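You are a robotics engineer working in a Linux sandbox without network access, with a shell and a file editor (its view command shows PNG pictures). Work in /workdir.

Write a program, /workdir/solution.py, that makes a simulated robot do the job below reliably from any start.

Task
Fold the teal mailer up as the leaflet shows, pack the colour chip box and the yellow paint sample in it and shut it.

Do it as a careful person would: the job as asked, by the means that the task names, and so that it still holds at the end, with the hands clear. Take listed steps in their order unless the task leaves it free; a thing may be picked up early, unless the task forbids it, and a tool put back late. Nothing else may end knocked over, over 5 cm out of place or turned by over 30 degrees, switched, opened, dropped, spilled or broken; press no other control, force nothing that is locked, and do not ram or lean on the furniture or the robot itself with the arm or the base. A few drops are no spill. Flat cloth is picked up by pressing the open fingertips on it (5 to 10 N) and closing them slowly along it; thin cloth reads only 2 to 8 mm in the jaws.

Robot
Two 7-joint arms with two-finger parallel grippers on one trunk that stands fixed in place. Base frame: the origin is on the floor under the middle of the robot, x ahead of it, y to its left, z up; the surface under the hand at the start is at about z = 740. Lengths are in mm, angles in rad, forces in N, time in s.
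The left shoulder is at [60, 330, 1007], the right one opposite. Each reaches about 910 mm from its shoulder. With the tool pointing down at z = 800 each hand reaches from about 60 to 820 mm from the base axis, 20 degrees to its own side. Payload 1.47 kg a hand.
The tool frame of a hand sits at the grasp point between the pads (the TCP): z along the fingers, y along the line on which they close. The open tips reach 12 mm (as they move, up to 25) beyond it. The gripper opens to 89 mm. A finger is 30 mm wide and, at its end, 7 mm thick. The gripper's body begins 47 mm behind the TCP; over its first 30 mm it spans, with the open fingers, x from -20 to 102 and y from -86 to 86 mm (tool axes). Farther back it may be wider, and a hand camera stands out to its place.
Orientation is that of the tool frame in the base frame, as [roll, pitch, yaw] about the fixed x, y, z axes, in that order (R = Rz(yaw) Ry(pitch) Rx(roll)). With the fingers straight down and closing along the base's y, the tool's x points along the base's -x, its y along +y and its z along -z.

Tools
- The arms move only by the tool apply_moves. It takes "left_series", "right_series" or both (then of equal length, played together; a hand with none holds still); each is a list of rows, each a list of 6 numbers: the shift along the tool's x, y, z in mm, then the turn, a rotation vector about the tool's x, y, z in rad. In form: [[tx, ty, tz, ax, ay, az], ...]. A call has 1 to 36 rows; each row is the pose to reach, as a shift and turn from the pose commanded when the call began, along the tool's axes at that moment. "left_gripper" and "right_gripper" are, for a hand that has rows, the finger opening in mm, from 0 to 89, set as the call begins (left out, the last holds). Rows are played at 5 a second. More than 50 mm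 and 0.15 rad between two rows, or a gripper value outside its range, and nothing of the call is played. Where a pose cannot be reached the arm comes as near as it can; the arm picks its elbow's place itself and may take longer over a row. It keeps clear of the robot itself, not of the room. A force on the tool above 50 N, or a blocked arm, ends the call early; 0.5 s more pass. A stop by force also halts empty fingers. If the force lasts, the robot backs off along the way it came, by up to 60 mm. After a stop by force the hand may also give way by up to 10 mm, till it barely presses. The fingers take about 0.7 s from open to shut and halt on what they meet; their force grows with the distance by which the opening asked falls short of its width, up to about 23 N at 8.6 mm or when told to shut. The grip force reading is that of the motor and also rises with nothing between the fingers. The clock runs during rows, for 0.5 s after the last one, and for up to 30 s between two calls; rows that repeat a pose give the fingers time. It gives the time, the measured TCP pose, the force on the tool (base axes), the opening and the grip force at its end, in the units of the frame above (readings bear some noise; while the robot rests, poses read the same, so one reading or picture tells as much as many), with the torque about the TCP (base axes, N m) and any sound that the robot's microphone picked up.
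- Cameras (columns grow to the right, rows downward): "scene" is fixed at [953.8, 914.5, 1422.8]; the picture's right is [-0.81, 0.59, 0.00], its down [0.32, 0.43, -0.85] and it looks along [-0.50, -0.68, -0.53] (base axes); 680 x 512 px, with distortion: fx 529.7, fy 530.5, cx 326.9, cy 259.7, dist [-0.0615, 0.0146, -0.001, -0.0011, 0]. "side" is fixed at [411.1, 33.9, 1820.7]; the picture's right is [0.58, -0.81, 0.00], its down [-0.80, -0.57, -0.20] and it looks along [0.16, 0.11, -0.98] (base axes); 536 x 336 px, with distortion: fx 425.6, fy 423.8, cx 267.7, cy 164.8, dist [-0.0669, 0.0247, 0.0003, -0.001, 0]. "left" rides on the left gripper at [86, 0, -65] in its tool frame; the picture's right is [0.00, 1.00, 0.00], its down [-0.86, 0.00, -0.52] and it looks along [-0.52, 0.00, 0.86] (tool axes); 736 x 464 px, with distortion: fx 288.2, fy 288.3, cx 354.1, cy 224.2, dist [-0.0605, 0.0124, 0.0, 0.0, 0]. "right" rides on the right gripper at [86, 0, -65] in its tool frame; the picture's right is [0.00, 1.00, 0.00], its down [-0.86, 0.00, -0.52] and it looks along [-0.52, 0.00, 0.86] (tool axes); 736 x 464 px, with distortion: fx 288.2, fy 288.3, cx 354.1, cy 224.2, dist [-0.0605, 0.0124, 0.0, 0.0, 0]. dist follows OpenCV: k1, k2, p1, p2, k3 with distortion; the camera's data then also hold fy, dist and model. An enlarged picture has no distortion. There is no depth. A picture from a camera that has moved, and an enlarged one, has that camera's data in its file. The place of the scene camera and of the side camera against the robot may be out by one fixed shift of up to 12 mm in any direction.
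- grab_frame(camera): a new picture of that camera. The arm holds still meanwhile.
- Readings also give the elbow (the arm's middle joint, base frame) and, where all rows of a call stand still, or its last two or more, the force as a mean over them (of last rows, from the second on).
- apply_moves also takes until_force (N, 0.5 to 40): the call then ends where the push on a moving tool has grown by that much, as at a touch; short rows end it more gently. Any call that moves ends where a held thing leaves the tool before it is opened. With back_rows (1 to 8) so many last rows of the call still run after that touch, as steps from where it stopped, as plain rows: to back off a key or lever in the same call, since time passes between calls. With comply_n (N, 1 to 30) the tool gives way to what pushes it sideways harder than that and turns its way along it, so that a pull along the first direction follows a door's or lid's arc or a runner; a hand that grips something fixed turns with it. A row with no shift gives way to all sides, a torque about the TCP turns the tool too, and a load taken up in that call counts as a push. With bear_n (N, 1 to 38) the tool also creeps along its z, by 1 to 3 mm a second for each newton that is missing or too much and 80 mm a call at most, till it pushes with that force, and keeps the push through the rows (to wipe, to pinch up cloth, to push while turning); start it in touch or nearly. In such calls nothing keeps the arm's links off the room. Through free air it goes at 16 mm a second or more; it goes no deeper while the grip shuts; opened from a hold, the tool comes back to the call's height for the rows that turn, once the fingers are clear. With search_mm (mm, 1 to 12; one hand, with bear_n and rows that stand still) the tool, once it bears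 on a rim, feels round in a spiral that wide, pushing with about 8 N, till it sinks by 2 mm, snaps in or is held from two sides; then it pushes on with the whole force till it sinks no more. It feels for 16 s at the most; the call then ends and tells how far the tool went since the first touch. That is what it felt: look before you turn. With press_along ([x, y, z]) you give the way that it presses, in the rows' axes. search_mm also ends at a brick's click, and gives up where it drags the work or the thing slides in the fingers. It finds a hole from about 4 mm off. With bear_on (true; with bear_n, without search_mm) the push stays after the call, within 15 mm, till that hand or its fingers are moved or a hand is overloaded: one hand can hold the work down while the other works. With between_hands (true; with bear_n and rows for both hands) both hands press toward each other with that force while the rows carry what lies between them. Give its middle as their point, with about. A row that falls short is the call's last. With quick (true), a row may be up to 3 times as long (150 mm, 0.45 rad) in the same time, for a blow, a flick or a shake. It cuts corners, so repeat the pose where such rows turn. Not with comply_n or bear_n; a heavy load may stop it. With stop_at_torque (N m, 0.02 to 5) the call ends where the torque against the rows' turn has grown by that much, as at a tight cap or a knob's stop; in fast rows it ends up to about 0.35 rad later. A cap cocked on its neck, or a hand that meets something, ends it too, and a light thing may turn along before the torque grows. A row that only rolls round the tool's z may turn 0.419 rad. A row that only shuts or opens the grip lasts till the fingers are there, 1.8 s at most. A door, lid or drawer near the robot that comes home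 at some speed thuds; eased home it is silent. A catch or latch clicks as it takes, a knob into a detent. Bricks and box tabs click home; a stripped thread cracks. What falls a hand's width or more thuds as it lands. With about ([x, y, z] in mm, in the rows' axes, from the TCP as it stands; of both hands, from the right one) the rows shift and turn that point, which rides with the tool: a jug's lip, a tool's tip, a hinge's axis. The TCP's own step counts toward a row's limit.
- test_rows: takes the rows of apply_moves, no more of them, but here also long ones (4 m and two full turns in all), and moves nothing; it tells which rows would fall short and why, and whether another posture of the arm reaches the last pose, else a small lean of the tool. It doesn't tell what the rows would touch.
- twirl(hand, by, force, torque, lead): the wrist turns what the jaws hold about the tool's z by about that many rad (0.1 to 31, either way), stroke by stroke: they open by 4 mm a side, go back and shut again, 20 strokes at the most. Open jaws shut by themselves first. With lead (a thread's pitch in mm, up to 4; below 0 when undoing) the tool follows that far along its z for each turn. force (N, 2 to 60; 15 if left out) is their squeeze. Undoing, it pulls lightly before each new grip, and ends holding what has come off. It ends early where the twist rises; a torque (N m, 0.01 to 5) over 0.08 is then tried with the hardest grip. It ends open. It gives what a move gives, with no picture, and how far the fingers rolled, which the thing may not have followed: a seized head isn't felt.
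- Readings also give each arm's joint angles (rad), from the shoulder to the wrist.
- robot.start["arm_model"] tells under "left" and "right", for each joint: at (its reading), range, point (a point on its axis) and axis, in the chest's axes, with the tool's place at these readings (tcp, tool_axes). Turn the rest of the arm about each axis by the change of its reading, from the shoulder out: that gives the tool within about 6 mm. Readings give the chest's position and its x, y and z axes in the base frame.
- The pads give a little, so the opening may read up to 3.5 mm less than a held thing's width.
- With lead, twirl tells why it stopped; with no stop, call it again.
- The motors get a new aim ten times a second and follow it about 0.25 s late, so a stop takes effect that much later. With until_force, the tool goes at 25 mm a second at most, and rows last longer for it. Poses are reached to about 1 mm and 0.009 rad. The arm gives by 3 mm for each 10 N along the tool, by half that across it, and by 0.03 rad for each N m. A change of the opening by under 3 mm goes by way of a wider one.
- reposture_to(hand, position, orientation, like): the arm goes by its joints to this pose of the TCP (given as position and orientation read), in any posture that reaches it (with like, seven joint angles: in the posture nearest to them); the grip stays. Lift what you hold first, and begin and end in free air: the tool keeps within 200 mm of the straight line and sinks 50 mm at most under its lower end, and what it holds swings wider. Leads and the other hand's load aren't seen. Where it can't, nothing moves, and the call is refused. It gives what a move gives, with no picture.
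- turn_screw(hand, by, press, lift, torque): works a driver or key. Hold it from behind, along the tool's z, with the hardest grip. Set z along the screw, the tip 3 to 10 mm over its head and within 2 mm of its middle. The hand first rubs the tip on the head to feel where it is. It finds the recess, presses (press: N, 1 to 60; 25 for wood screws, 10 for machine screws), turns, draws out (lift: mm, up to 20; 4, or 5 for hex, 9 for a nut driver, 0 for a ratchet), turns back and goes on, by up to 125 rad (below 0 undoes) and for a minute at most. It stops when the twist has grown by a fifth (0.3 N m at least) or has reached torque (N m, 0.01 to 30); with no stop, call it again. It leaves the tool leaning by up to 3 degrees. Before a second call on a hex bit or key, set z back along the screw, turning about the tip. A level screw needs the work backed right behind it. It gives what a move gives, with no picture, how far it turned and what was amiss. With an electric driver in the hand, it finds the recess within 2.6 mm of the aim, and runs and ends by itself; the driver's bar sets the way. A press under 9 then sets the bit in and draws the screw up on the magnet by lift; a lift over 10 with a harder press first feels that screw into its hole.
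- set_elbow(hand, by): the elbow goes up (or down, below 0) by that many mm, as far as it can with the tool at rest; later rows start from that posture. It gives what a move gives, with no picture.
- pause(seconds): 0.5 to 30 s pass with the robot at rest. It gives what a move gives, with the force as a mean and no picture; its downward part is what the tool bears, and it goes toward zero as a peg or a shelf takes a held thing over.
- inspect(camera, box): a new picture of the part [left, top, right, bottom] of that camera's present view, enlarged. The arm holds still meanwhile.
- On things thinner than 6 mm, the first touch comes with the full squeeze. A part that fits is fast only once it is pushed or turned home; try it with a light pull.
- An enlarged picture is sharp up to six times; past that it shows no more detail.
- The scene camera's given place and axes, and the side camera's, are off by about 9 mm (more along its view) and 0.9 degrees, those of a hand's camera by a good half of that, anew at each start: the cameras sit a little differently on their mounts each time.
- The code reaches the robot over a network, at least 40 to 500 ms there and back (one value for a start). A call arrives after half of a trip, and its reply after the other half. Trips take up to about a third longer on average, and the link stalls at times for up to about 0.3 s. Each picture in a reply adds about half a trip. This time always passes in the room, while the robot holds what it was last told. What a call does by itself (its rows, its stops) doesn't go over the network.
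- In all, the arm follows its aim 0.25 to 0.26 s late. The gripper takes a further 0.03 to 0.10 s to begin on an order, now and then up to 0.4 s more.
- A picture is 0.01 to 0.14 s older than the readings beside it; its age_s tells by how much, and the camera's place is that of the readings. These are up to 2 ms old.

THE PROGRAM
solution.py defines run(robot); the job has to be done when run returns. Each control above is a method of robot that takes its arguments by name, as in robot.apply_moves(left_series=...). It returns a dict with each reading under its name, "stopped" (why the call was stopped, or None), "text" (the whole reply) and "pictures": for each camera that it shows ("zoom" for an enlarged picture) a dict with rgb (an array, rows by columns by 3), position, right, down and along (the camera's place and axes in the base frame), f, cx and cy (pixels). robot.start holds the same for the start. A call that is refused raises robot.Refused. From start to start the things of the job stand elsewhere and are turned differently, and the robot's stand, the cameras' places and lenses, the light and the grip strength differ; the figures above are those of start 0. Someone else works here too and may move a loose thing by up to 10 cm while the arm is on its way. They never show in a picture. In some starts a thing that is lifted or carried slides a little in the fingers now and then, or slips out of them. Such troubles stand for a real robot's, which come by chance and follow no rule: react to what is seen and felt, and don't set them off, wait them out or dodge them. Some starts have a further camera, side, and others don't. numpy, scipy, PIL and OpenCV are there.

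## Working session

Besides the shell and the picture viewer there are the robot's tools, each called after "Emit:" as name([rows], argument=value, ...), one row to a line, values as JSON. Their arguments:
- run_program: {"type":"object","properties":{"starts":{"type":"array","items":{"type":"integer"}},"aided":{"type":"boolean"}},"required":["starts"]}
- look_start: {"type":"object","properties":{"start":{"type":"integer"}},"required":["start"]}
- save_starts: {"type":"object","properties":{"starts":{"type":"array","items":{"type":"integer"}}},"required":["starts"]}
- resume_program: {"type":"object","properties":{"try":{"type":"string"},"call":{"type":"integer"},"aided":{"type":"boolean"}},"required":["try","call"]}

Start 0 reads:
time_s: 0.0
left_position: [307.9, 644.3, 1039.1]
left_orientation: [3.141, 0.0, 3.141]
left_force: [-0.8, 0.5, -1.1]
left_wrist_torque: [0.03, -0.01, 0.0]
left_gripper_width: 89.1
left_gripper_force: 0.0
left_joint angles: [-0.562, -0.279, -0.3, 2.108, -0.084, 1.302, 2.313]
left_elbow: [23.3, 324.8, 1304.2]
right_position: [451.4, -102.2, 988.7]
right_orientation: [3.141, 0.0, 3.141]
right_force: [0.3, -0.4, -0.1]
right_wrist_torque: [0.02, -0.01, -0.02]
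right_gripper_width: 88.8
right_gripper_force: 0.1
right_joint angles: [0.525, -0.068, 0.002, 2.056, 0.0, 1.155, -2.615]
right_elbow: [88.8, -312.3, 1305.9]
chest position: [0.0, 0.0, 1007.0]
chest axes: [[1.0, 0.0, 0.0], [0.0, 1.0, 0.0], [0.0, 0.0, 1.0]]
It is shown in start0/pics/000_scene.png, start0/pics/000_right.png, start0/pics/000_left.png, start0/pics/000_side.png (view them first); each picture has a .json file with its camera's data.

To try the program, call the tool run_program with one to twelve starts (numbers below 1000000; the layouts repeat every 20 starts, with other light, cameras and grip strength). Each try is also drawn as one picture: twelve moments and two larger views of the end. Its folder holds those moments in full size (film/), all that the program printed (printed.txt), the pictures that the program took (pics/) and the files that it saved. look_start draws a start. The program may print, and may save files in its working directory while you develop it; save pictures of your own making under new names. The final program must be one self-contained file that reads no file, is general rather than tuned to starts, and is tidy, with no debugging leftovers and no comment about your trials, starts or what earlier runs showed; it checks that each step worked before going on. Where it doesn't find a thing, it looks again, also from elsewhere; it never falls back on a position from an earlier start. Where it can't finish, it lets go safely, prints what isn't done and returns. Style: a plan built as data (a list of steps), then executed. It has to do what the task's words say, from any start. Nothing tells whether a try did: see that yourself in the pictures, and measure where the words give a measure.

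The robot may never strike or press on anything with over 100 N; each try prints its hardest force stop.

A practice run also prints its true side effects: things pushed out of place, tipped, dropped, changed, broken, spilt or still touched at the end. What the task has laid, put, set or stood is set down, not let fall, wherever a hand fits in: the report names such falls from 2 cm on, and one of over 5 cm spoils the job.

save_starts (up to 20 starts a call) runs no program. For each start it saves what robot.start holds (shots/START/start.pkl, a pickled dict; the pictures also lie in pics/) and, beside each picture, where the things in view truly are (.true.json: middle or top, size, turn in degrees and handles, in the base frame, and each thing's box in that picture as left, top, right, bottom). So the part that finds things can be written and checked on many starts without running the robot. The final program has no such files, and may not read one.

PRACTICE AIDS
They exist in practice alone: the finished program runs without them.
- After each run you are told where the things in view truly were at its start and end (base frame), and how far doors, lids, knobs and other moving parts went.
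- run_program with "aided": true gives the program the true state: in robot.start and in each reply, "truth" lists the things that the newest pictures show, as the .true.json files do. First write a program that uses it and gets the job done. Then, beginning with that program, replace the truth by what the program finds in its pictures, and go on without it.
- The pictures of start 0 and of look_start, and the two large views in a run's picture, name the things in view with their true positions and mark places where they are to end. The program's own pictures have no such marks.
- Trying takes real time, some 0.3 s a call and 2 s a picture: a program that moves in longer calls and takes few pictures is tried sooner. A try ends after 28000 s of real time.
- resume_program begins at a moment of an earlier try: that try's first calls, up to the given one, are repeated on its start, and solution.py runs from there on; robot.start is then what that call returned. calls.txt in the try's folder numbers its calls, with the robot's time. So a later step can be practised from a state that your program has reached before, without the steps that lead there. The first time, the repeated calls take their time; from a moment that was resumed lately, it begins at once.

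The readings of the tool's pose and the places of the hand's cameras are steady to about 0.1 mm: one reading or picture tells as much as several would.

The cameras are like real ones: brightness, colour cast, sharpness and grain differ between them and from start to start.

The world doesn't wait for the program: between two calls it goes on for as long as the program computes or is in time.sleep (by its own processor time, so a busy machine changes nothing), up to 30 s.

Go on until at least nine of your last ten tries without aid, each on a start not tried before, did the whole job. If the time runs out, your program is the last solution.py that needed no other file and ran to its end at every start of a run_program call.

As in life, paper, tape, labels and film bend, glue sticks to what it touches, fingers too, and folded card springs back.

```bash
cd /workdir; ls -laR . | head -50; for f in start0/pics/*.json; do echo $f; cat $f; echo; done; nproc; free -g; python3 -V
```

```text
.:
total 16
drwxr-xr-x  4 agent agent 4096 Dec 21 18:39 .
drwxr-xr-x 22 root  root  4096 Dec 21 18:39 ..
drwxr-xr-x  2 agent agent 4096 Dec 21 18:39 pics
drwxr-xr-x  3 agent agent 4096 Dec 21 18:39 start0

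./pics:
total 8
drwxr-xr-x 2 agent agent 4096 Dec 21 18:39 .
drwxr-xr-x 4 agent agent 4096 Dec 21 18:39 ..

./start0:
total 12
drwxr-xr-x 3 agent agent 4096 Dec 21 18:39 .
drwxr-xr-x 4 agent agent 4096 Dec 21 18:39 ..
drwxr-xr-x 2 agent agent 4096 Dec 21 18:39 pics

./start0/pics:
total 1528
drwxr-xr-x 2 agent agent   4096 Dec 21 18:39 .
drwxr-xr-x 3 agent agent   4096 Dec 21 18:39 ..
-rw-r--r-- 1 agent agent    264 Jan  1  1970 000_left.json
-rw-r--r-- 1 agent agent 405908 Jan  1  1970 000_left.png
-rw-r--r-- 1 agent agent    265 Jan  1  1970 000_right.json
-rw-r--r-- 1 agent agent 395062 Jan  1  1970 000_right.png
-rw-r--r-- 1 agent agent    275 Jan  1  1970 000_scene.json
-rw-r--r-- 1 agent agent 445518 Jan  1  1970 000_scene.png
-rw-r--r-- 1 agent agent    273 Jan  1  1970 000_side.json
-rw-r--r-- 1 agent agent 285049 Jan  1  1970 000_side.png
start0/pics/000_left.json
{"position": [221.1, 644.5, 1103.7], "right": [-0.0009, 1.0, -0.0008], "down": [0.8559, 0.0012, 0.517], "along": [0.517, -0.0002, -0.8559], "f": 288.2, "cx": 354.1, "cy": 224.2, "fy": 288.3, "dist": [-0.0605, 0.0124, 0.0, 0.0, 0], "model": "radial", "age_s": 0.03}
start0/pics/000_right.json
{"position": [365.8, -101.3, 1052.8], "right": [-0.001, 1.0, 0.0004], "down": [0.8558, 0.0006, 0.5174], "along": [0.5174, 0.0009, -0.8558], "f": 288.2, "cx": 354.1, "cy": 224.2, "fy": 288.3, "dist": [-0.0605, 0.0124, 0.0, 0.0, 0], "model": "radial", "age_s": 0.053}
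start0/pics/000_scene.json
{"position": [953.8, 914.5, 1422.8], "right": [-0.8056, 0.5924, 0.0], "down": [0.3164, 0.4303, -0.8454], "along": [-0.5009, -0.6811, -0.5341], "f": 529.7, "cx": 326.9, "cy": 259.7, "fy": 530.5, "dist": [-0.0615, 0.0146, -0.001, -0.0011, 0], "model": "radial", "age_s": 0.065}
start0/pics/000_side.json
{"position": [411.1, 33.9, 1820.7], "right": [0.5812, -0.8138, 0.0], "down": [-0.7981, -0.5699, -0.1957], "along": [0.1592, 0.1137, -0.9807], "f": 425.6, "cx": 267.7, "cy": 164.8, "fy": 423.8, "dist": [-0.0669, 0.0247, 0.0003, -0.001, 0], "model": "radial", "age_s": 0.078}
2
               total        used        free      shared  buff/cache   available
Mem:               3           0           3           0           0           3
Swap:              0           0           0
Python 3.13.15
```

View /workdir/start0/pics/000_scene.png

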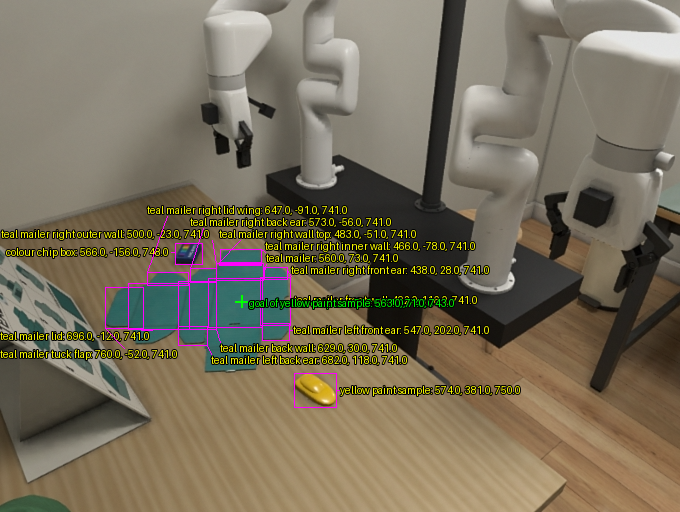

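View /workdir/start0/pics/000_right.png

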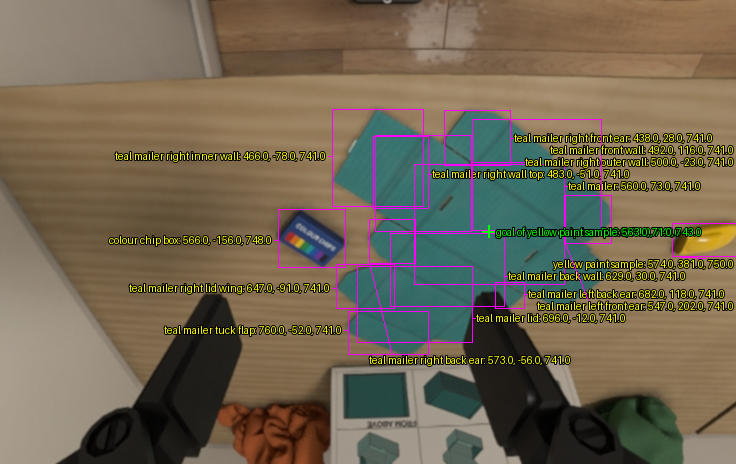

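View /workdir/start0/pics/000_left.png

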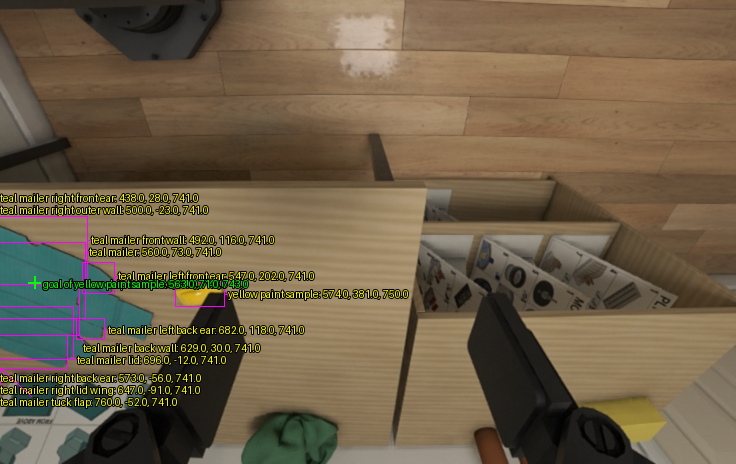

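View /workdir/start0/pics/000_side.png

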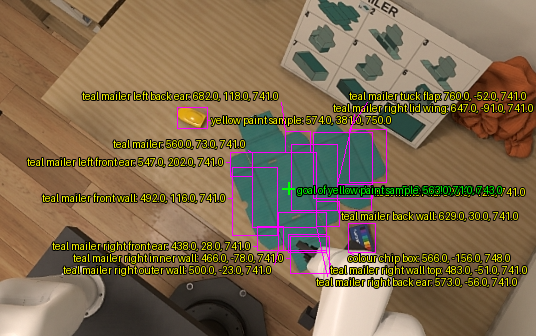

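Emit:
save_starts(starts=[0,1,2,3,4,5,6,7,8,9,10,11,12,13,14,15,16,17,18,19])

```text
shots/0: start.pkl, pics/000_scene.true.json, pics/000_right.true.json, pics/000_left.true.json, pics/000_side.true.json
shots/1: start.pkl, pics/000_scene.true.json, pics/000_right.true.json, pics/000_left.true.json, pics/000_side.true.json
shots/2: start.pkl, pics/000_scene.true.json, pics/000_right.true.json, pics/000_left.true.json, pics/000_side.true.json
shots/3: start.pkl, pics/000_scene.true.json, pics/000_right.true.json, pics/000_left.true.json, pics/000_side.true.json
shots/4: start.pkl, pics/000_scene.true.json, pics/000_right.true.json, pics/000_left.true.json, pics/000_side.true.json
shots/5: start.pkl, pics/000_scene.true.json, pics/000_right.true.json, pics/000_left.true.json, pics/000_side.true.json
shots/6: start.pkl, pics/000_scene.true.json, pics/000_right.true.json, pics/000_left.true.json, pics/000_side.true.json
shots/7: start.pkl, pics/000_scene.true.json, pics/000_right.true.json, pics/000_left.true.json, pics/000_side.true.json
shots/8: start.pkl, pics/000_scene.true.json, pics/000_right.true.json, pics/000_left.true.json, pics/000_side.true.json
shots/9: start.pkl, pics/000_scene.true.json, pics/000_right.true.json, pics/000_left.true.json, pics/000_side.true.json
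shots/10: start.pkl, pics/000_scene.true.json, pics/000_right.true.json, pics/000_left.true.json, pics/000_side.true.json
shots/11: start.pkl, pics/000_scene.true.json, pics/000_right.true.json, pics/000_left.true.json, pics/000_side.true.json
shots/12: start.pkl, pics/000_scene.true.json, pics/000_right.true.json, pics/000_left.true.json, pics/000_side.true.json
shots/13: start.pkl, pics/000_scene.true.json, pics/000_right.true.json, pics/000_left.true.json, pics/000_side.true.json
shots/14: start.pkl, pics/000_scene.true.json, pics/000_right.true.json, pics/000_left.true.json, pics/000_side.true.json
shots/15: start.pkl, pics/000_scene.true.json, pics/000_right.true.json, pics/000_left.true.json, pics/000_side.true.json
shots/16: start.pkl, pics/000_scene.true.json, pics/000_right.true.json, pics/000_left.true.json, pics/000_side.true.json
shots/17: start.pkl, pics/000_scene.true.json, pics/000_right.true.json, pics/000_left.true.json, pics/000_side.true.json
shots/18: start.pkl, pics/000_scene.true.json, pics/000_right.true.json, pics/000_left.true.json, pics/000_side.true.json
shots/19: start.pkl, pics/000_scene.true.json, pics/000_right.true.json, pics/000_left.true.json, pics/000_side.true.json
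```

```bash
cd /workdir; ls -R shots/0; cat shots/0/pics/000_scene.true.json; echo; python3 -c "
import pickle
d=pickle.load(open('shots/0/start.pkl','rb'))
for k,v in d.items():
    if k=='pictures':
        for c,p in v.items(): print(c,{a:(b if a!='rgb' else b.shape) for a,b in p.items()})
    else: print(k,':',v)
"
```

```text
shots/0:
pics
start.pkl

shots/0/pics:
000_left.json
000_left.png
000_left.true.json
000_right.json
000_right.png
000_right.true.json
000_scene.json
000_scene.png
000_scene.true.json
000_side.json
000_side.png
000_side.true.json
{"time_s": 0.0, "things": [{"name": "teal mailer", "centre": [560.0, 73.0, 741.0], "size": [166.0, 103.0, 3.0], "yaw": -122.0, "tilt": 0, "foot_top_z": [740.0, 743.0], "box": [208, 278, 262, 327]}, {"name": "colour chip box", "centre": [566.0, -156.0, 748.0], "size": [70.0, 45.0, 17.0], "yaw": 50.0, "tilt": 0, "foot_top_z": [740.0, 757.0], "box": [175, 243, 202, 264]}, {"name": "teal mailer inside", "top": [563.0, 71.0, 743.0], "size": [122.0, 76.0], "yaw": -122.0}, {"name": "yellow paint sample", "centre": [574.0, 381.0, 750.0], "size": [76.0, 40.0, 20.0], "yaw": 100.0, "tilt": 0, "foot_top_z": [740.0, 760.0], "box": [294, 373, 336, 407]}, {"name": "teal mailer right inner wall", "centre": [466.0, -78.0, 741.0], "handles": [[455.0, -96.0, 741.0]], "moves": "turns", "axis": [-0.85, 0.53, 0.0], "pivot": [481.0, -54.0, 741.0], "now": -0.0, "shut_open": [90.0, 0.0], "box": [220, 249, 261, 264]}, {"name": "teal mailer right wall top", "centre": [483.0, -51.0, 741.0], "moves": "turns", "axis": [-0.85, 0.53, 0.0], "pivot": [485.0, -48.0, 741.0], "now": -0.0, "shut_open": [90.0, 0.0], "box": [219, 262, 261, 265]}, {"name": "teal mailer right outer wall", "centre": [500.0, -23.0, 741.0], "moves": "turns", "axis": [-0.85, 0.53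, 0.0], "pivot": [516.0, 2.0, 741.0], "now": -0.0, "shut_open": [90.0, 0.0], "box": [216, 263, 263, 280]}, {"name": "teal mailer right back ear", "centre": [573.0, -56.0, 741.0], "handles": [[561.0, -68.0, 741.0]], "moves": "turns", "axis": [-0.85, 0.53, 0.0], "pivot": [587.0, -38.0, 741.0], "now": 0.0, "shut_open": [90.0, 0.0], "box": [190, 268, 216, 282]}, {"name": "teal mailer right front ear", "centre": [438.0, 28.0, 741.0], "handles": [[433.0, 12.0, 741.0]], "moves": "turns", "axis": [-0.85, 0.53, 0.0], "pivot": [448.0, 48.0, 741.0], "now": -0.0, "shut_open": [90.0, 0.0], "box": [264, 267, 287, 279]}, {"name": "teal mailer right lid wing", "centre": [647.0, -91.0, 741.0], "handles": [[645.0, -114.0, 741.0]], "moves": "turns", "axis": [-0.85, 0.53, 0.0], "pivot": [657.0, -72.0, 741.0], "now": 0.0, "shut_open": [90.0, 0.0], "box": [147, 272, 188, 285]}, {"name": "teal mailer back wall", "centre": [629.0, 30.0, 741.0], "moves": "turns", "axis": [-0.53, -0.85, 0.0], "pivot": [604.0, 46.0, 741.0], "now": -0.0, "shut_open": [90.0, 0.0], "box": [178, 281, 216, 329]}, {"name": "teal mailer front wall", "centre": [492.0, 116.0, 741.0], "moves": "turns", "axis": [0.53, 0.85, 0.0], "pivot": [516.0, 100.0, 741.0], "now": 0.0, "shut_open": [90.0, 0.0], "box": [260, 277, 290, 325]}, {"name": "teal mailer lid", "centre": [696.0, -12.0, 741.0], "moves": "turns", "axis": [-0.53, -0.85, 0.0], "pivot": [654.0, 14.0, 741.0], "now": -0.0, "shut_open": [90.0, 0.0], "box": [128, 283, 189, 329]}, {"name": "teal mailer tuck flap", "centre": [760.0, -52.0, 741.0], "handles": [[776.0, -62.0, 741.0]], "moves": "turns", "axis": [-0.53, -0.85, 0.0], "pivot": [738.0, -38.0, 741.0], "now": -0.0, "shut_open": [90.0, 0.0], "box": [105, 287, 143, 328]}, {"name": "teal mailer left back ear", "centre":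 [682.0, 118.0, 741.0], "handles": [[688.0, 134.0, 741.0]], "moves": "turns", "axis": [0.85, -0.53, 0.0], "pivot": [672.0, 97.0, 741.0], "now": 0.0, "shut_open": [90.0, 0.0], "box": [178, 326, 207, 345]}, {"name": "teal mailer left front ear", "centre": [547.0, 202.0, 741.0], "handles": [[559.0, 214.0, 741.0]], "moves": "turns", "axis": [0.85, -0.53, 0.0], "pivot": [533.0, 184.0, 741.0], "now": -0.0, "shut_open": [90.0, 0.0], "box": [262, 323, 289, 340]}]}
stopped : None
text : time_s: 0.0
left_position: [307.9, 644.3, 1039.1]
left_orientation: [3.141, 0.0, 3.141]
left_force: [-0.8, 0.5, -1.1]
left_wrist_torque: [0.03, -0.01, 0.0]
left_gripper_width: 89.1
left_gripper_force: 0.0
left_joint angles: [-0.562, -0.279, -0.3, 2.108, -0.084, 1.302, 2.313]
left_elbow: [23.3, 324.8, 1304.2]
right_position: [451.4, -102.2, 988.7]
right_orientation: [3.141, 0.0, 3.141]
right_force: [0.3, -0.4, -0.1]
right_wrist_torque: [0.02, -0.01, -0.02]
right_gripper_width: 88.8
right_gripper_force: 0.1
right_joint angles: [0.525, -0.068, 0.002, 2.056, 0.0, 1.155, -2.615]
right_elbow: [88.8, -312.3, 1305.9]
chest position: [0.0, 0.0, 1007.0]
chest axes: [[1.0, 0.0, 0.0], [0.0, 1.0, 0.0], [0.0, 0.0, 1.0]]
time_s : 0.0
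left_position : [307.9, 644.3, 1039.1]
left_orientation : [3.141, 0.0, 3.141]
left_force : [-0.8, 0.5, -1.1]
left_wrist_torque : [0.03, -0.01, 0.0]
left_gripper_width : 89.1
left_gripper_force : 0.0
left_joint angles : [-0.562, -0.279, -0.3, 2.108, -0.084, 1.302, 2.313]
left_elbow : [23.3, 324.8, 1304.2]
right_position : [451.4, -102.2, 988.7]
right_orientation : [3.141, 0.0, 3.141]
right_force : [0.3, -0.4, -0.1]
right_wrist_torque : [0.02, -0.01, -0.02]
right_gripper_width : 88.8
right_gripper_force : 0.1
right_joint angles : [0.525, -0.068, 0.002, 2.056, 0.0, 1.155, -2.615]
right_elbow : [88.8, -312.3, 1305.9]
chest position : [0.0, 0.0, 1007.0]
chest axes : [[1.0, 0.0, 0.0], [0.0, 1.0, 0.0], [0.0, 0.0, 1.0]]
scene {'position': array([ 953.8,  914.5, 1422.8]), 'right': array([-0.8056,  0.5924,  0.    ]), 'down': array([ 0.3164,  0.4303, -0.8454]), 'along': array([-0.5009, -0.6811, -0.5341]), 'f': 529.7, 'cx': 326.9, 'cy': 259.7, 'fy': 530.5, 'dist': array([-0.0615,  0.0146, -0.001 , -0.0011,  0.    ]), 'model': 'radial', 'age_s': 0.065, 'rgb': (512, 680, 3)}
right {'position': array([ 365.8, -101.3, 1052.8]), 'right': array([-1.e-03,  1.e+00,  4.e-04]), 'down': array([8.558e-01, 6.000e-04, 5.174e-01]), 'along': array([ 0.5174,  0.0009, -0.8558]), 'f': 288.2, 'cx': 354.1, 'cy': 224.2, 'fy': 288.3, 'dist': array([-0.0605,  0.0124,  0.    ,  0.    ,  0.    ]), 'model': 'radial', 'age_s': 0.053, 'rgb': (464, 736, 3)}
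left {'position': array([ 221.1,  644.5, 1103.7]), 'right': array([-9.e-04,  1.e+00, -8.e-04]), 'down': array([0.8559, 0.0012, 0.517 ]), 'along': array([ 5.170e-01, -2.000e-04, -8.559e-01]), 'f': 288.2, 'cx': 354.1, 'cy': 224.2, 'fy': 288.3, 'dist': array([-0.0605,  0.0124,  0.    ,  0.    ,  0.    ]), 'model': 'radial', 'age_s': 0.03, 'rgb': (464, 736, 3)}
side {'position': array([ 411.1,   33.9, 1820.7]), 'right': array([ 0.5812, -0.8138,  0.    ]), 'down': array([-0.7981, -0.5699, -0.1957]), 'along': array([ 0.1592,  0.1137, -0.9807]), 'f': 425.6, 'cx': 267.7, 'cy': 164.8, 'fy': 423.8, 'dist': array([-0.0669,  0.0247,  0.0003, -0.001 ,  0.    ]), 'model': 'radial', 'age_s': 0.078, 'rgb': (336, 536, 3)}
arm_model : {'left': {'at': [-0.56217, -0.27873, -0.29967, 2.10783, -0.08378, 1.30202, 2.31291], 'range': [[-3.05433, 3.05433], [-2.02458, 2.05949], [-3.05433, 3.05433], [-0.05236, 3.15905], [-3.05433, 3.05433], [-1.65806, 3.10669], [-3.05433, 3.05433]], 'point': [[60.0, 330.0, 0.0], [60.0, 330.0, 0.0], [-8.2, 287.0, 281.7], [24.3, 325.9, 295.5], [256.6, 588.7, 278.8], [256.6, 588.7, 278.8], [308.0, 644.6, 181.8]], 'axis': [[0.0, 0.0, -1.0], [-0.533, 0.8461, 0.0], [0.2327, 0.1466, -0.9614], [-0.7494, 0.6571, -0.0812], [-0.6516, -0.7103, 0.2661], [-0.737, 0.6759, -0.0005], [0.0, 0.0008, 1.0]], 'slides': [False, False, False, False, False, False, False], 'tcp': [308.0, 644.5, 32.0], 'tool_axes': [[-1.0, 0.0001, 0.0], [0.0001, 1.0, -0.0008], [0.0, -0.0008, -1.0]]}, 'right': {'at': [0.52552, -0.06859, 0.00157, 2.05547, 0.0, 1.15471, -2.6145], 'range': [[-3.05433, 3.05433], [-2.02458, 2.05949], [-3.05433, 3.05433], [-0.05236, 3.15905], [-3.05433, 3.05433], [-1.65806, 3.10669], [-3.05433, 3.05433]], 'point': [[60.0, -330.0, 0.0], [60.0, -330.0, 0.0], [42.6, -340.1, 292.3], [87.9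, -313.7, 295.9], [385.7, -140.4, 228.4], [385.7, -140.4, 228.4], [451.4, -102.2, 131.4]], 'axis': [[0.0, 0.0, 1.0], [-0.5016, 0.8651, 0.0], [-0.0593, -0.0344, 0.9976], [-0.5031, 0.8643, -0.0001], [0.7905, 0.4601, -0.4042], [-0.503, 0.8643, -0.0001], [0.0001, 0.0, -1.0]], 'slides': [False, False, False, False, False, False, False], 'tcp': [451.4, -102.2, -18.4], 'tool_axes': [[-1.0, 0.0, -0.0001], [0.0, 1.0, 0.0], [0.0001, 0.0, -1.0]]}}
```

```bash
cd /workdir; python3 -c "
import json,glob,pickle
for s in range(20):
    T={}
    for f in glob.glob(f'shots/{s}/pics/*.true.json'):
        for t in json.load(open(f))['things']: T[t['name']]=t
    d=pickle.load(open(f'shots/{s}/start.pkl','rb'))
    print(s,len(T),[ (k,T[k].get('centre',T[k].get('top')),T[k]['size'],T[k]['yaw']) for k in T if 'size' in T[k]], d['left_position'],d['right_position'],d['chest position'],[k for k in d if isinstance(d[k],dict)])
"
python3 -c "
import json,glob
T={}
for f in glob.glob('/workdir/shots/0/pics/*.true.json'):
    for t in json.load(open(f))['things']: T[t['name']]=t
for t in T.values(): print(t)
"
mkdir -p v; python3 -c "
from PIL import Image
for part in range(2):
  for cam in ['scene']:
    W=Image.new('RGB',(680*3,512*4))
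    for i in range(10):
        s=part*10+i
        W.paste(Image.open(f'/workdir/shots/{s}/pics/000_{cam}.png').resize((680,512)),((i%3)*680,(i//3)*512))
    W.save(f'/workdir/v/{cam}{part}.jpg',quality=90)
"
```

```text
0 16 [('teal mailer', [560.0, 73.0, 741.0], [166.0, 103.0, 3.0], -122.0), ('colour chip box', [566.0, -156.0, 748.0], [70.0, 45.0, 17.0], 50.0), ('teal mailer inside', [563.0, 71.0, 743.0], [122.0, 76.0], -122.0), ('yellow paint sample', [574.0, 381.0, 750.0], [76.0, 40.0, 20.0], 100.0)] [307.9, 644.3, 1039.1] [451.4, -102.2, 988.7] [0.0, 0.0, 1007.0] ['pictures', 'arm_model']
1 16 [('teal mailer', [686.0, -34.0, 741.0], [166.0, 103.0, 3.0], 69.0), ('colour chip box', [507.0, -158.0, 748.0], [70.0, 45.0, 17.0], 83.0), ('teal mailer inside', [682.0, -33.0, 743.0], [122.0, 76.0], 69.0), ('yellow paint sample', [689.0, 262.0, 750.0], [76.0, 40.0, 20.0], -130.0)] [352.3, 603.9, 1079.9] [497.7, -242.0, 996.3] [0.2, 0.2, 1006.9] ['pictures', 'arm_model']
2 16 [('teal mailer', [550.0, 85.0, 741.0], [166.0, 103.0, 3.0], -78.0), ('colour chip box', [542.0, -325.0, 748.0], [70.0, 45.0, 17.0], -25.0), ('teal mailer inside', [554.0, 86.0, 743.0], [122.0, 76.0], -78.0), ('yellow paint sample', [589.0, 459.0, 750.0], [76.0, 40.0, 20.0], -58.0)] [459.8, 272.0, 997.3] [440.1, -143.4, 1036.6] [-0.1, 0.0, 1006.7] ['pictures', 'arm_model']
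3 16 [('teal mailer', [657.0, 97.0, 741.0], [166.0, 103.0, 3.0], 67.0), ('colour chip box', [489.0, -320.0, 748.0], [70.0, 45.0, 17.0], -144.0), ('teal mailer inside', [653.0, 99.0, 743.0], [122.0, 76.0], 67.0), ('yellow paint sample', [530.0, 342.0, 750.0], [76.0, 40.0, 20.0], -61.0)] [387.6, 252.8, 1083.6] [454.0, -90.3, 1014.9] [0.1, 0.1, 1006.9] ['pictures', 'arm_model']
4 16 [('teal mailer', [613.0, 34.0, 741.0], [166.0, 103.0, 3.0], 152.0), ('colour chip box', [533.0, -356.0, 748.0], [70.0, 45.0, 17.0], -159.0), ('teal mailer inside', [611.0, 30.0, 743.0], [122.0, 76.0], 152.0), ('yellow paint sample', [745.0, 291.0, 750.0], [76.0, 40.0, 20.0], -110.0)] [349.3, 606.6, 1046.4] [436.1, -154.5, 1037.5] [0.0, 0.0, 1006.7] ['pictures', 'arm_model']
5 16 [('teal mailer', [506.0, -40.0, 741.0], [166.0, 103.0, 3.0], -51.0), ('colour chip box', [577.0, -394.0, 748.0], [70.0, 45.0, 17.0], 68.0), ('teal mailer inside', [509.0, -37.0, 743.0], [122.0, 76.0], -51.0), ('yellow paint sample', [510.0, 267.0, 750.0], [76.0, 40.0, 20.0], 108.0)] [447.8, 117.7, 1008.6] [569.4, -344.2, 1015.6] [-0.0, 0.0, 1007.0] ['pictures', 'arm_model']
6 16 [('teal mailer', [549.0, -79.0, 741.0], [166.0, 103.0, 3.0], -57.0), ('colour chip box', [704.0, -349.0, 748.0], [70.0, 45.0, 17.0], -97.0), ('teal mailer inside', [552.0, -77.0, 743.0], [122.0, 76.0], -57.0), ('yellow paint sample', [648.0, 311.0, 750.0], [76.0, 40.0, 20.0], -179.0)] [449.8, 107.9, 1033.8] [327.3, -628.4, 1029.9] [-0.0, 0.1, 1007.2] ['pictures', 'arm_model']
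7 16 [('teal mailer', [592.0, 101.0, 741.0], [166.0, 103.0, 3.0], -172.0), ('colour chip box', [547.0, -385.0, 748.0], [70.0, 45.0, 17.0], 72.0), ('teal mailer inside', [593.0, 97.0, 743.0], [122.0, 76.0], -172.0), ('yellow paint sample', [476.0, 315.0, 750.0], [76.0, 40.0, 20.0], 146.0)] [577.9, 320.6, 985.4] [438.6, -147.6, 991.9] [0.2, -0.1, 1007.0] ['pictures', 'arm_model']
8 16 [('teal mailer', [506.0, 145.0, 741.0], [166.0, 103.0, 3.0], -39.0), ('colour chip box', [638.0, -181.0, 748.0], [70.0, 45.0, 17.0], -128.0), ('teal mailer inside', [509.0, 148.0, 743.0], [122.0, 76.0], -39.0), ('yellow paint sample', [486.0, 456.0, 750.0], [76.0, 40.0, 20.0], -142.0)] [479.9, 363.4, 1030.3] [452.7, -95.9, 976.5] [-0.1, -0.0, 1007.2] ['pictures', 'arm_model']
9 16 [('teal mailer', [504.0, 56.0, 741.0], [166.0, 103.0, 3.0], -100.0), ('colour chip box', [534.0, -185.0, 748.0], [70.0, 45.0, 17.0], -107.0), ('teal mailer inside', [508.0, 55.0, 743.0], [122.0, 76.0], -100.0), ('yellow paint sample', [611.0, 310.0, 750.0], [76.0, 40.0, 20.0], 91.0)] [468.3, 247.6, 1029.3] [442.8, -134.2, 1040.9] [-0.2, -0.1, 1007.1] ['pictures', 'arm_model']
10 16 [('teal mailer', [576.0, 161.0, 741.0], [166.0, 103.0, 3.0], 129.0), ('colour chip box', [472.0, -129.0, 748.0], [70.0, 45.0, 17.0], -125.0), ('teal mailer inside', [573.0, 159.0, 743.0], [122.0, 76.0], 129.0), ('yellow paint sample', [401.0, 401.0, 750.0], [76.0, 40.0, 20.0], 20.0)] [407.4, 324.0, 1047.5] [521.6, -9.6, 1015.6] [0.1, -0.0, 1007.0] ['pictures', 'arm_model']
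11 16 [('teal mailer', [648.0, -73.0, 741.0], [166.0, 103.0, 3.0], 144.0), ('colour chip box', [758.0, -391.0, 748.0], [70.0, 45.0, 17.0], -139.0), ('teal mailer inside', [646.0, -76.0, 743.0], [122.0, 76.0], 144.0), ('yellow paint sample', [636.0, 243.0, 750.0], [76.0, 40.0, 20.0], -141.0)] [492.7, 114.4, 980.9] [252.3, -552.5, 1015.4] [-0.2, -0.2, 1007.1] ['pictures', 'arm_model']
12 16 [('teal mailer', [616.0, -163.0, 741.0], [166.0, 103.0, 3.0], 67.0), ('colour chip box', [538.0, -492.0, 748.0], [70.0, 45.0, 17.0], 30.0), ('teal mailer inside', [613.0, -162.0, 743.0], [122.0, 76.0], 67.0), ('yellow paint sample', [567.0, 308.0, 750.0], [76.0, 40.0, 20.0], 178.0)] [446.1, 123.4, 992.9] [464.2, -282.0, 1014.1] [-0.1, 0.1, 1007.1] ['pictures', 'arm_model']
13 16 [('teal mailer', [468.0, 28.0, 741.0], [166.0, 103.0, 3.0], -71.0), ('colour chip box', [564.0, -233.0, 748.0], [70.0, 45.0, 17.0], 162.0), ('teal mailer inside', [472.0, 29.0, 743.0], [122.0, 76.0], -71.0), ('yellow paint sample', [507.0, 280.0, 750.0], [76.0, 40.0, 20.0], 15.0)] [468.5, 224.3, 992.2] [438.6, -147.3, 994.8] [0.0, -0.2, 1007.1] ['pictures', 'arm_model']
14 16 [('teal mailer', [561.0, -97.0, 741.0], [166.0, 103.0, 3.0], -140.0), ('colour chip box', [597.0, -401.0, 748.0], [70.0, 45.0, 17.0], -167.0), ('teal mailer inside', [564.0, -100.0, 743.0], [122.0, 76.0], -140.0), ('yellow paint sample', [457.0, 197.0, 750.0], [76.0, 40.0, 20.0], 14.0)] [448.5, 114.2, 1018.7] [501.6, -303.0, 983.3] [-0.1, 0.1, 1007.0] ['pictures', 'arm_model']
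15 16 [('teal mailer', [544.0, 54.0, 741.0], [166.0, 103.0, 3.0], -8.0), ('colour chip box', [475.0, -109.0, 748.0], [70.0, 45.0, 17.0], -157.0), ('teal mailer inside', [544.0, 58.0, 743.0], [122.0, 76.0], -8.0), ('yellow paint sample', [465.0, 400.0, 750.0], [76.0, 40.0, 20.0], -59.0)] [406.3, 221.5, 1030.2] [378.4, -101.3, 1072.5] [-0.0, 0.0, 1007.1] ['pictures', 'arm_model']
16 16 [('teal mailer', [590.0, 74.0, 741.0], [166.0, 103.0, 3.0], -67.0), ('colour chip box', [732.0, -143.0, 748.0], [70.0, 45.0, 17.0], -99.0), ('teal mailer inside', [594.0, 76.0, 743.0], [122.0, 76.0], -67.0), ('yellow paint sample', [630.0, 306.0, 750.0], [76.0, 40.0, 20.0], -152.0)] [575.6, 262.9, 996.6] [532.1, -197.7, 987.8] [-0.1, 0.1, 1007.2] ['pictures', 'arm_model']
17 16 [('teal mailer', [494.0, -58.0, 741.0], [166.0, 103.0, 3.0], -80.0), ('colour chip box', [581.0, -314.0, 748.0], [70.0, 45.0, 17.0], 87.0), ('teal mailer inside', [498.0, -57.0, 743.0], [122.0, 76.0], -80.0), ('yellow paint sample', [671.0, 165.0, 750.0], [76.0, 40.0, 20.0], -60.0)] [475.5, 636.2, 993.3] [422.6, -188.9, 1082.9] [0.1, -0.2, 1007.0] ['pictures', 'arm_model']
18 16 [('teal mailer', [608.0, -1.0, 741.0], [166.0, 103.0, 3.0], 49.0), ('colour chip box', [633.0, -284.0, 748.0], [70.0, 45.0, 17.0], 77.0), ('teal mailer inside', [605.0, 2.0, 743.0], [122.0, 76.0], 49.0), ('yellow paint sample', [592.0, 329.0, 750.0], [76.0, 40.0, 20.0], 91.0)] [469.6, 227.8, 1004.5] [430.5, -169.8, 1038.9] [-0.3, 0.1, 1007.0] ['pictures', 'arm_model']
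19 14 [('teal mailer', [656.0, 117.0, 741.0], [166.0, 103.0, 3.0], 110.0), ('colour chip box', [670.0, -185.0, 748.0], [70.0, 45.0, 17.0], -95.0), ('teal mailer inside', [652.0, 115.0, 743.0], [122.0, 76.0], 110.0), ('yellow paint sample', [666.0, 409.0, 750.0], [76.0, 40.0, 20.0], -156.0)] [404.1, 225.6, 1082.9] [305.9, -490.6, 1005.5] [0.1, -0.2, 1007.0] ['pictures', 'arm_model']
{'name': 'teal mailer', 'centre': [560.0, 73.0, 741.0], 'size': [166.0, 103.0, 3.0], 'yaw': -122.0, 'tilt': 0, 'foot_top_z': [740.0, 743.0], 'box': [-23, 242, 85, 318]}
{'name': 'colour chip box', 'centre': [566.0, -156.0, 748.0], 'size': [70.0, 45.0, 17.0], 'yaw': 50.0, 'tilt': 0, 'foot_top_z': [740.0, 757.0]}
{'name': 'teal mailer inside', 'top': [563.0, 71.0, 743.0], 'size': [122.0, 76.0], 'yaw': -122.0}
{'name': 'yellow paint sample', 'centre': [574.0, 381.0, 750.0], 'size': [76.0, 40.0, 20.0], 'yaw': 100.0, 'tilt': 0, 'foot_top_z': [740.0, 760.0], 'box': [175, 282, 224, 306]}
{'name': 'teal mailer right inner wall', 'centre': [466.0, -78.0, 741.0], 'handles': [[455.0, -96.0, 741.0]], 'moves': 'turns', 'axis': [-0.85, 0.53, 0.0], 'pivot': [481.0, -54.0, 741.0], 'now': -0.0, 'shut_open': [90.0, 0.0]}
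{'name': 'teal mailer right wall top', 'centre': [483.0, -51.0, 741.0], 'moves': 'turns', 'axis': [-0.85, 0.53, 0.0], 'pivot': [485.0, -48.0, 741.0], 'now': -0.0, 'shut_open': [90.0, 0.0]}
{'name': 'teal mailer right outer wall', 'centre': [500.0, -23.0, 741.0], 'moves': 'turns', 'axis': [-0.85, 0.53, 0.0], 'pivot': [516.0, 2.0, 741.0], 'now': -0.0, 'shut_open': [90.0, 0.0], 'box': [-31, 239, -19, 283]}
{'name': 'teal mailer right back ear', 'centre': [573.0, -56.0, 741.0], 'handles': [[561.0, -68.0, 741.0]], 'moves': 'turns', 'axis': [-0.85, 0.53, 0.0], 'pivot': [587.0, -38.0, 741.0], 'now': 0.0, 'shut_open': [90.0, 0.0], 'box': [-31, 279, -15, 303]}
{'name': 'teal mailer right front ear', 'centre': [438.0, 28.0, 741.0], 'handles': [[433.0, 12.0, 741.0]], 'moves': 'turns', 'axis': [-0.85, 0.53, 0.0], 'pivot': [448.0, 48.0, 741.0], 'now': -0.0, 'shut_open': [90.0, 0.0], 'box': [-31, 214, -22, 242]}
{'name': 'teal mailer right lid wing', 'centre': [647.0, -91.0, 741.0], 'handles': [[645.0, -114.0, 741.0]], 'moves': 'turns', 'axis': [-0.85, 0.53, 0.0], 'pivot': [657.0, -72.0, 741.0], 'now': 0.0, 'shut_open': [90.0, 0.0], 'box': [-31, 303, -7, 332]}
{'name': 'teal mailer back wall', 'centre': [629.0, 30.0, 741.0], 'moves': 'turns', 'axis': [-0.53, -0.85, 0.0], 'pivot': [604.0, 46.0, 741.0], 'now': -0.0, 'shut_open': [90.0, 0.0], 'box': [-17, 284, 79, 335]}
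{'name': 'teal mailer front wall', 'centre': [492.0, 116.0, 741.0], 'moves': 'turns', 'axis': [0.53, 0.85, 0.0], 'pivot': [516.0, 100.0, 741.0], 'now': 0.0, 'shut_open': [90.0, 0.0], 'box': [-24, 216, 87, 284]}
{'name': 'teal mailer lid', 'centre': [696.0, -12.0, 741.0], 'moves': 'turns', 'axis': [-0.53, -0.85, 0.0], 'pivot': [654.0, 14.0, 741.0], 'now': -0.0, 'shut_open': [90.0, 0.0], 'box': [-10, 306, 73, 359]}
{'name': 'teal mailer tuck flap', 'centre': [760.0, -52.0, 741.0], 'handles': [[776.0, -62.0, 741.0]], 'moves': 'turns', 'axis': [-0.53, -0.85, 0.0], 'pivot': [738.0, -38.0, 741.0], 'now': -0.0, 'shut_open': [90.0, 0.0], 'box': [-4, 335, 67, 368]}
{'name': 'teal mailer left back ear', 'centre': [682.0, 118.0, 741.0], 'handles': [[688.0, 134.0, 741.0]], 'moves': 'turns', 'axis': [0.85, -0.53, 0.0], 'pivot': [672.0, 97.0, 741.0], 'now': 0.0, 'shut_open': [90.0, 0.0], 'box': [76, 318, 104, 339]}
{'name': 'teal mailer left front ear', 'centre': [547.0, 202.0, 741.0], 'handles': [[559.0, 214.0, 741.0]], 'moves': 'turns', 'axis': [0.85, -0.53, 0.0], 'pivot': [533.0, 184.0, 741.0], 'now': -0.0, 'shut_open': [90.0, 0.0], 'box': [82, 262, 114, 293]}
```

View /workdir/v/scene0.jpg

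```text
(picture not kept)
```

View /workdir/v/scene1.jpg

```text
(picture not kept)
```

```bash
cd /workdir; cat > solution.py <<'EOF'
import numpy as np
from scipy.spatial.transform import Rotation as Ro
def run(robot):
    print(dir(robot))
    r=robot.inspect(camera='scene', box=[20,0,290,290])
    print(r['text'])
    print({k:v for k,v in r['pictures']['zoom'].items() if k!='rgb'}, r['pictures']['zoom']['rgb'].shape)
    r=robot.inspect(camera='scene', box=[40,50,170,180])
    r=robot.inspect(camera='scene', box=[140,20,270,150])
    r=robot.inspect(camera='scene', box=[80,130,210,260])
    r=robot.inspect(camera='scene', box=[170,180,460,410])
    r=robot.inspect(camera='scene', box=[240,140,360,260])
    r=robot.apply_moves(left_series=[[0,0,0,0,0,0]]*4,left_gripper=0)
    print(r['text']); print(r['pictures'].keys())
    r=robot.inspect(camera='scene', box=[240,140,360,260])
    r=robot.grab_frame(camera='left')
    print(r['text'])
    import os; print(os.getcwd(), os.listdir('.'))
EOF
```

```text
(no output)
```

Emit:
run_program(starts=[5], aided=true)

```text
start 5: the program ran to its end; ended at 6 s after 9 calls; force stops 0; side effects: none; picture: runs/002_start5/film.png
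truly, at the start (base frame, mm): teal mailer middle [506.0, -40.0, 741.0], turned -51.0 degrees; colour chip box middle [577.0, -394.0, 748.0], turned 68.0 degrees; teal mailer inside top [509.0, -37.0, 743.0], turned -51.0 degrees; yellow paint sample middle [510.0, 267.0, 750.0], turned 108.0 degrees; teal mailer left wall top middle [414.0, 74.0, 741.0], turned to -0.0 degrees (shut 90.0, open 0.0); teal mailer left inner wall middle [394.0, 99.0, 741.0], turned to -0.0 degrees (shut 90.0, open 0.0); teal mailer left back ear middle [504.0, 90.0, 741.0], turned to 0.0 degrees (shut 90.0, open 0.0); teal mailer left outer wall middle [435.0, 48.0, 741.0], turned to -0.0 degrees (shut 90.0, open 0.0); teal mailer left lid wing middle [572.0, 134.0, 741.0], turned to 0.0 degrees (shut 90.0, open 0.0); teal mailer left front ear middle [380.0, -10.0, 741.0], turned to -0.0 degrees (shut 90.0, open 0.0); teal mailer back wall middle [569.0, 11.0, 741.0], turned to -0.0 degrees (shut 90.0, open 0.0); teal mailer right inner wall middle [617.0, -178.0, 741.0], turned to -0.0 degrees (shut 90.0, open 0.0); teal mailer lid middle [631.0, 61.0, 741.0], turned to -0.0 degrees (shut 90.0, open 0.0); teal mailer right front ear middle [508.0, -170.0, 741.0], turned to -0.0 degrees (shut 90.0, open 0.0); teal mailer right wall top middle [597.0, -154.0, 741.0], turned to -0.0 degrees (shut 90.0, open 0.0); teal mailer front wall middle [443.0, -90.0, 741.0], turned to 0.0 degrees (shut 90.0, open 0.0)
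truly, at the end (base frame, mm): teal mailer middle [506.0, -40.0, 741.0], turned -51.0 degrees; colour chip box middle [577.0, -394.0, 748.0], turned 68.0 degrees; teal mailer inside top [509.0, -37.0, 743.0], turned -51.0 degrees; yellow paint sample middle [510.0, 267.0, 750.0], turned 108.0 degrees; teal mailer left wall top middle [414.0, 74.0, 741.0], turned to -0.0 degrees (shut 90.0, open 0.0); teal mailer left inner wall middle [394.0, 99.0, 741.0], turned to -0.0 degrees (shut 90.0, open 0.0); teal mailer left back ear middle [504.0, 90.0, 741.0], turned to 0.0 degrees (shut 90.0, open 0.0); teal mailer left outer wall middle [435.0, 48.0, 741.0], turned to -0.0 degrees (shut 90.0, open 0.0); teal mailer left lid wing middle [572.0, 134.0, 741.0], turned to 0.0 degrees (shut 90.0, open 0.0); teal mailer left front ear middle [380.0, -10.0, 741.0], turned to -0.0 degrees (shut 90.0, open 0.0); teal mailer back wall middle [569.0, 11.0, 741.0], turned to -0.0 degrees (shut 90.0, open 0.0); teal mailer right inner wall middle [617.0, -178.0, 741.0], turned to -0.0 degrees (shut 90.0, open 0.0); teal mailer lid middle [631.0, 61.0, 741.0], turned to -0.0 degrees (shut 90.0, open 0.0); teal mailer right front ear middle [508.0, -170.0, 741.0], turned to -0.0 degrees (shut 90.0, open 0.0); teal mailer right wall top middle [597.0, -154.0, 741.0], turned to -0.0 degrees (shut 90.0, open 0.0); teal mailer front wall middle [443.0, -90.0, 741.0], turned to 0.0 degrees (shut 90.0, open 0.0)
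truly, parts that move: teal mailer left wall top turns from 90 (shut) to 0 (open) degrees: -0 at the start, -0 to -0 on the way, -0 at the end; teal mailer left inner wall turns from 90 (shut) to 0 (open) degrees: -0 at the start, -0 to -0 on the way, -0 at the end; teal mailer left back ear turns from 90 (shut) to 0 (open) degrees: 0 at the start, 0 to 0 on the way, 0 at the end; teal mailer left outer wall turns from 90 (shut) to 0 (open) degrees: -0 at the start, -0 to -0 on the way, -0 at the end; teal mailer left lid wing turns from 90 (shut) to 0 (open) degrees: 0 at the start, 0 to 0 on the way, 0 at the end; teal mailer left front ear turns from 90 (shut) to 0 (open) degrees: -0 at the start, -0 to -0 on the way, -0 at the end; teal mailer back wall turns from 90 (shut) to 0 (open) degrees: -0 at the start, -0 to -0 on the way, -0 at the end; teal mailer right inner wall turns from 90 (shut) to 0 (open) degrees: -0 at the start, -0 to -0 on the way, -0 at the end
['Refused', '__class__', '__delattr__', '__dict__', '__dir__', '__doc__', '__eq__', '__firstlineno__', '__format__', '__ge__', '__getattr__', '__getattribute__', '__getstate__', '__gt__', '__hash__', '__init__', '__init_subclass__', '__le__', '__lt__', '__module__', '__ne__', '__new__', '__reduce__', '__reduce_ex__', '__repr__', '__setattr__', '__sizeof__', '__static_attributes__', '__str__', '__subclasshook__', '__weakref__', '_answer', '_n', 'start']
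1.73 times; it has an f, cx and cy of its own
{'position': array([ 175.5,  550.4, 1399.4]), 'right': array([-0.8271, -0.562 ,  0.    ]), 'down': array([-0.3736,  0.5499, -0.747 ]), 'along': array([ 0.4198, -0.6179, -0.6648]), 'f': 1062.8, 'cx': 639.3, 'cy': 459.5, 'age_s': 0.065} (513, 680, 3)
time_s: 5.2
left_position: [447.8, 117.7, 1008.6]
left_orientation: [3.141, 0.0, 3.141]
left_force: [0.8, -0.6, 0.6]
left_mean force: [-0.04, -0.11, 0.07]
left_wrist_torque: [0.05, -0.03, -0.03]
left_gripper_width: 0.1
left_gripper_force: 22.9
left_joint angles: [0.712, -0.117, -0.201, 2.047, -0.024, 1.21, -2.62]
left_elbow: [80.7, 325.5, 1303.5]
right_position: [569.4, -344.2, 1015.6]
right_orientation: [-3.142, 0.002, 3.14]
right_force: [-0.4, 0.8, -0.7]
right_mean force: [0.16, 0.16, 0.02]
right_wrist_torque: [0.0, -0.01, 0.0]
right_gripper_width: 89.1
right_gripper_force: 0.0
right_joint angles: [1.899, -0.705, -1.517, 1.726, -0.707, 1.487, -2.67]
right_elbow: [170.8, -492.2, 1231.2]
left joints allow a turn about the tool's z of: [0.349, -5.585]
chest position: [-0.0, 0.0, 1007.0]
chest axes: [[1.0, 0.0, 0.0], [0.0, 1.0, 0.0], [0.0, 0.0, 1.0]]
dict_keys([])
taken
/workdir/runs/002_start5 ['.link', 'solution.py', 'printed.txt', 'pics']
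```

```bash
cd /workdir; ls -R runs/002_start5; cat runs/002_start5/calls.txt; python3 -c "
from PIL import Image
import glob
fs=sorted(glob.glob('runs/002_start5/pics/*zoom*.png'))
print(fs)
ims=[Image.open(f) for f in fs]
W=Image.new('RGB',(680*2,513*2))
for i,k in enumerate([1,2,3,4]): W.paste(ims[k],((i%2)*680,(i//2)*513))
W.save('v/a.jpg',quality=92)
W=Image.new('RGB',(680*2,513))
for i,k in enumerate([5,6]): W.paste(ims[k],((i%2)*680,0))
W.save('v/b.jpg',quality=92)
"
```

```text
runs/002_start5:
calls.txt
film
film.png
pics
printed.txt
solution.py

runs/002_start5/film:
00_0s.png
01_0s.png
02_0s.png
03_5s.png
04_5s.png
05_5s.png
06_5s.png
07_5s.png
08_5s.png
09_6s.png
10_6s.png
11_6s.png

runs/002_start5/pics:
000_left.json
000_left.png
000_right.json
000_right.png
000_scene.json
000_scene.png
000_side.json
000_side.png
001_zoom.json
001_zoom.png
002_zoom.json
002_zoom.png
003_zoom.json
003_zoom.png
004_zoom.json
004_zoom.png
005_zoom.json
005_zoom.png
006_zoom.json
006_zoom.png
009_zoom.json
009_zoom.png
010_left.json
010_left.png
1 0.3 s inspect
2 0.8 s inspect
3 1.3 s inspect
4 1.8 s inspect
5 2.3 s inspect
6 2.8 s inspect
7 5.2 s apply_moves
8 5.6 s inspect
9 6.0 s grab_frame
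['runs/002_start5/pics/001_zoom.png', 'runs/002_start5/pics/002_zoom.png', 'runs/002_start5/pics/003_zoom.png', 'runs/002_start5/pics/004_zoom.png', 'runs/002_start5/pics/005_zoom.png', 'runs/002_start5/pics/006_zoom.png', 'runs/002_start5/pics/009_zoom.png']
```

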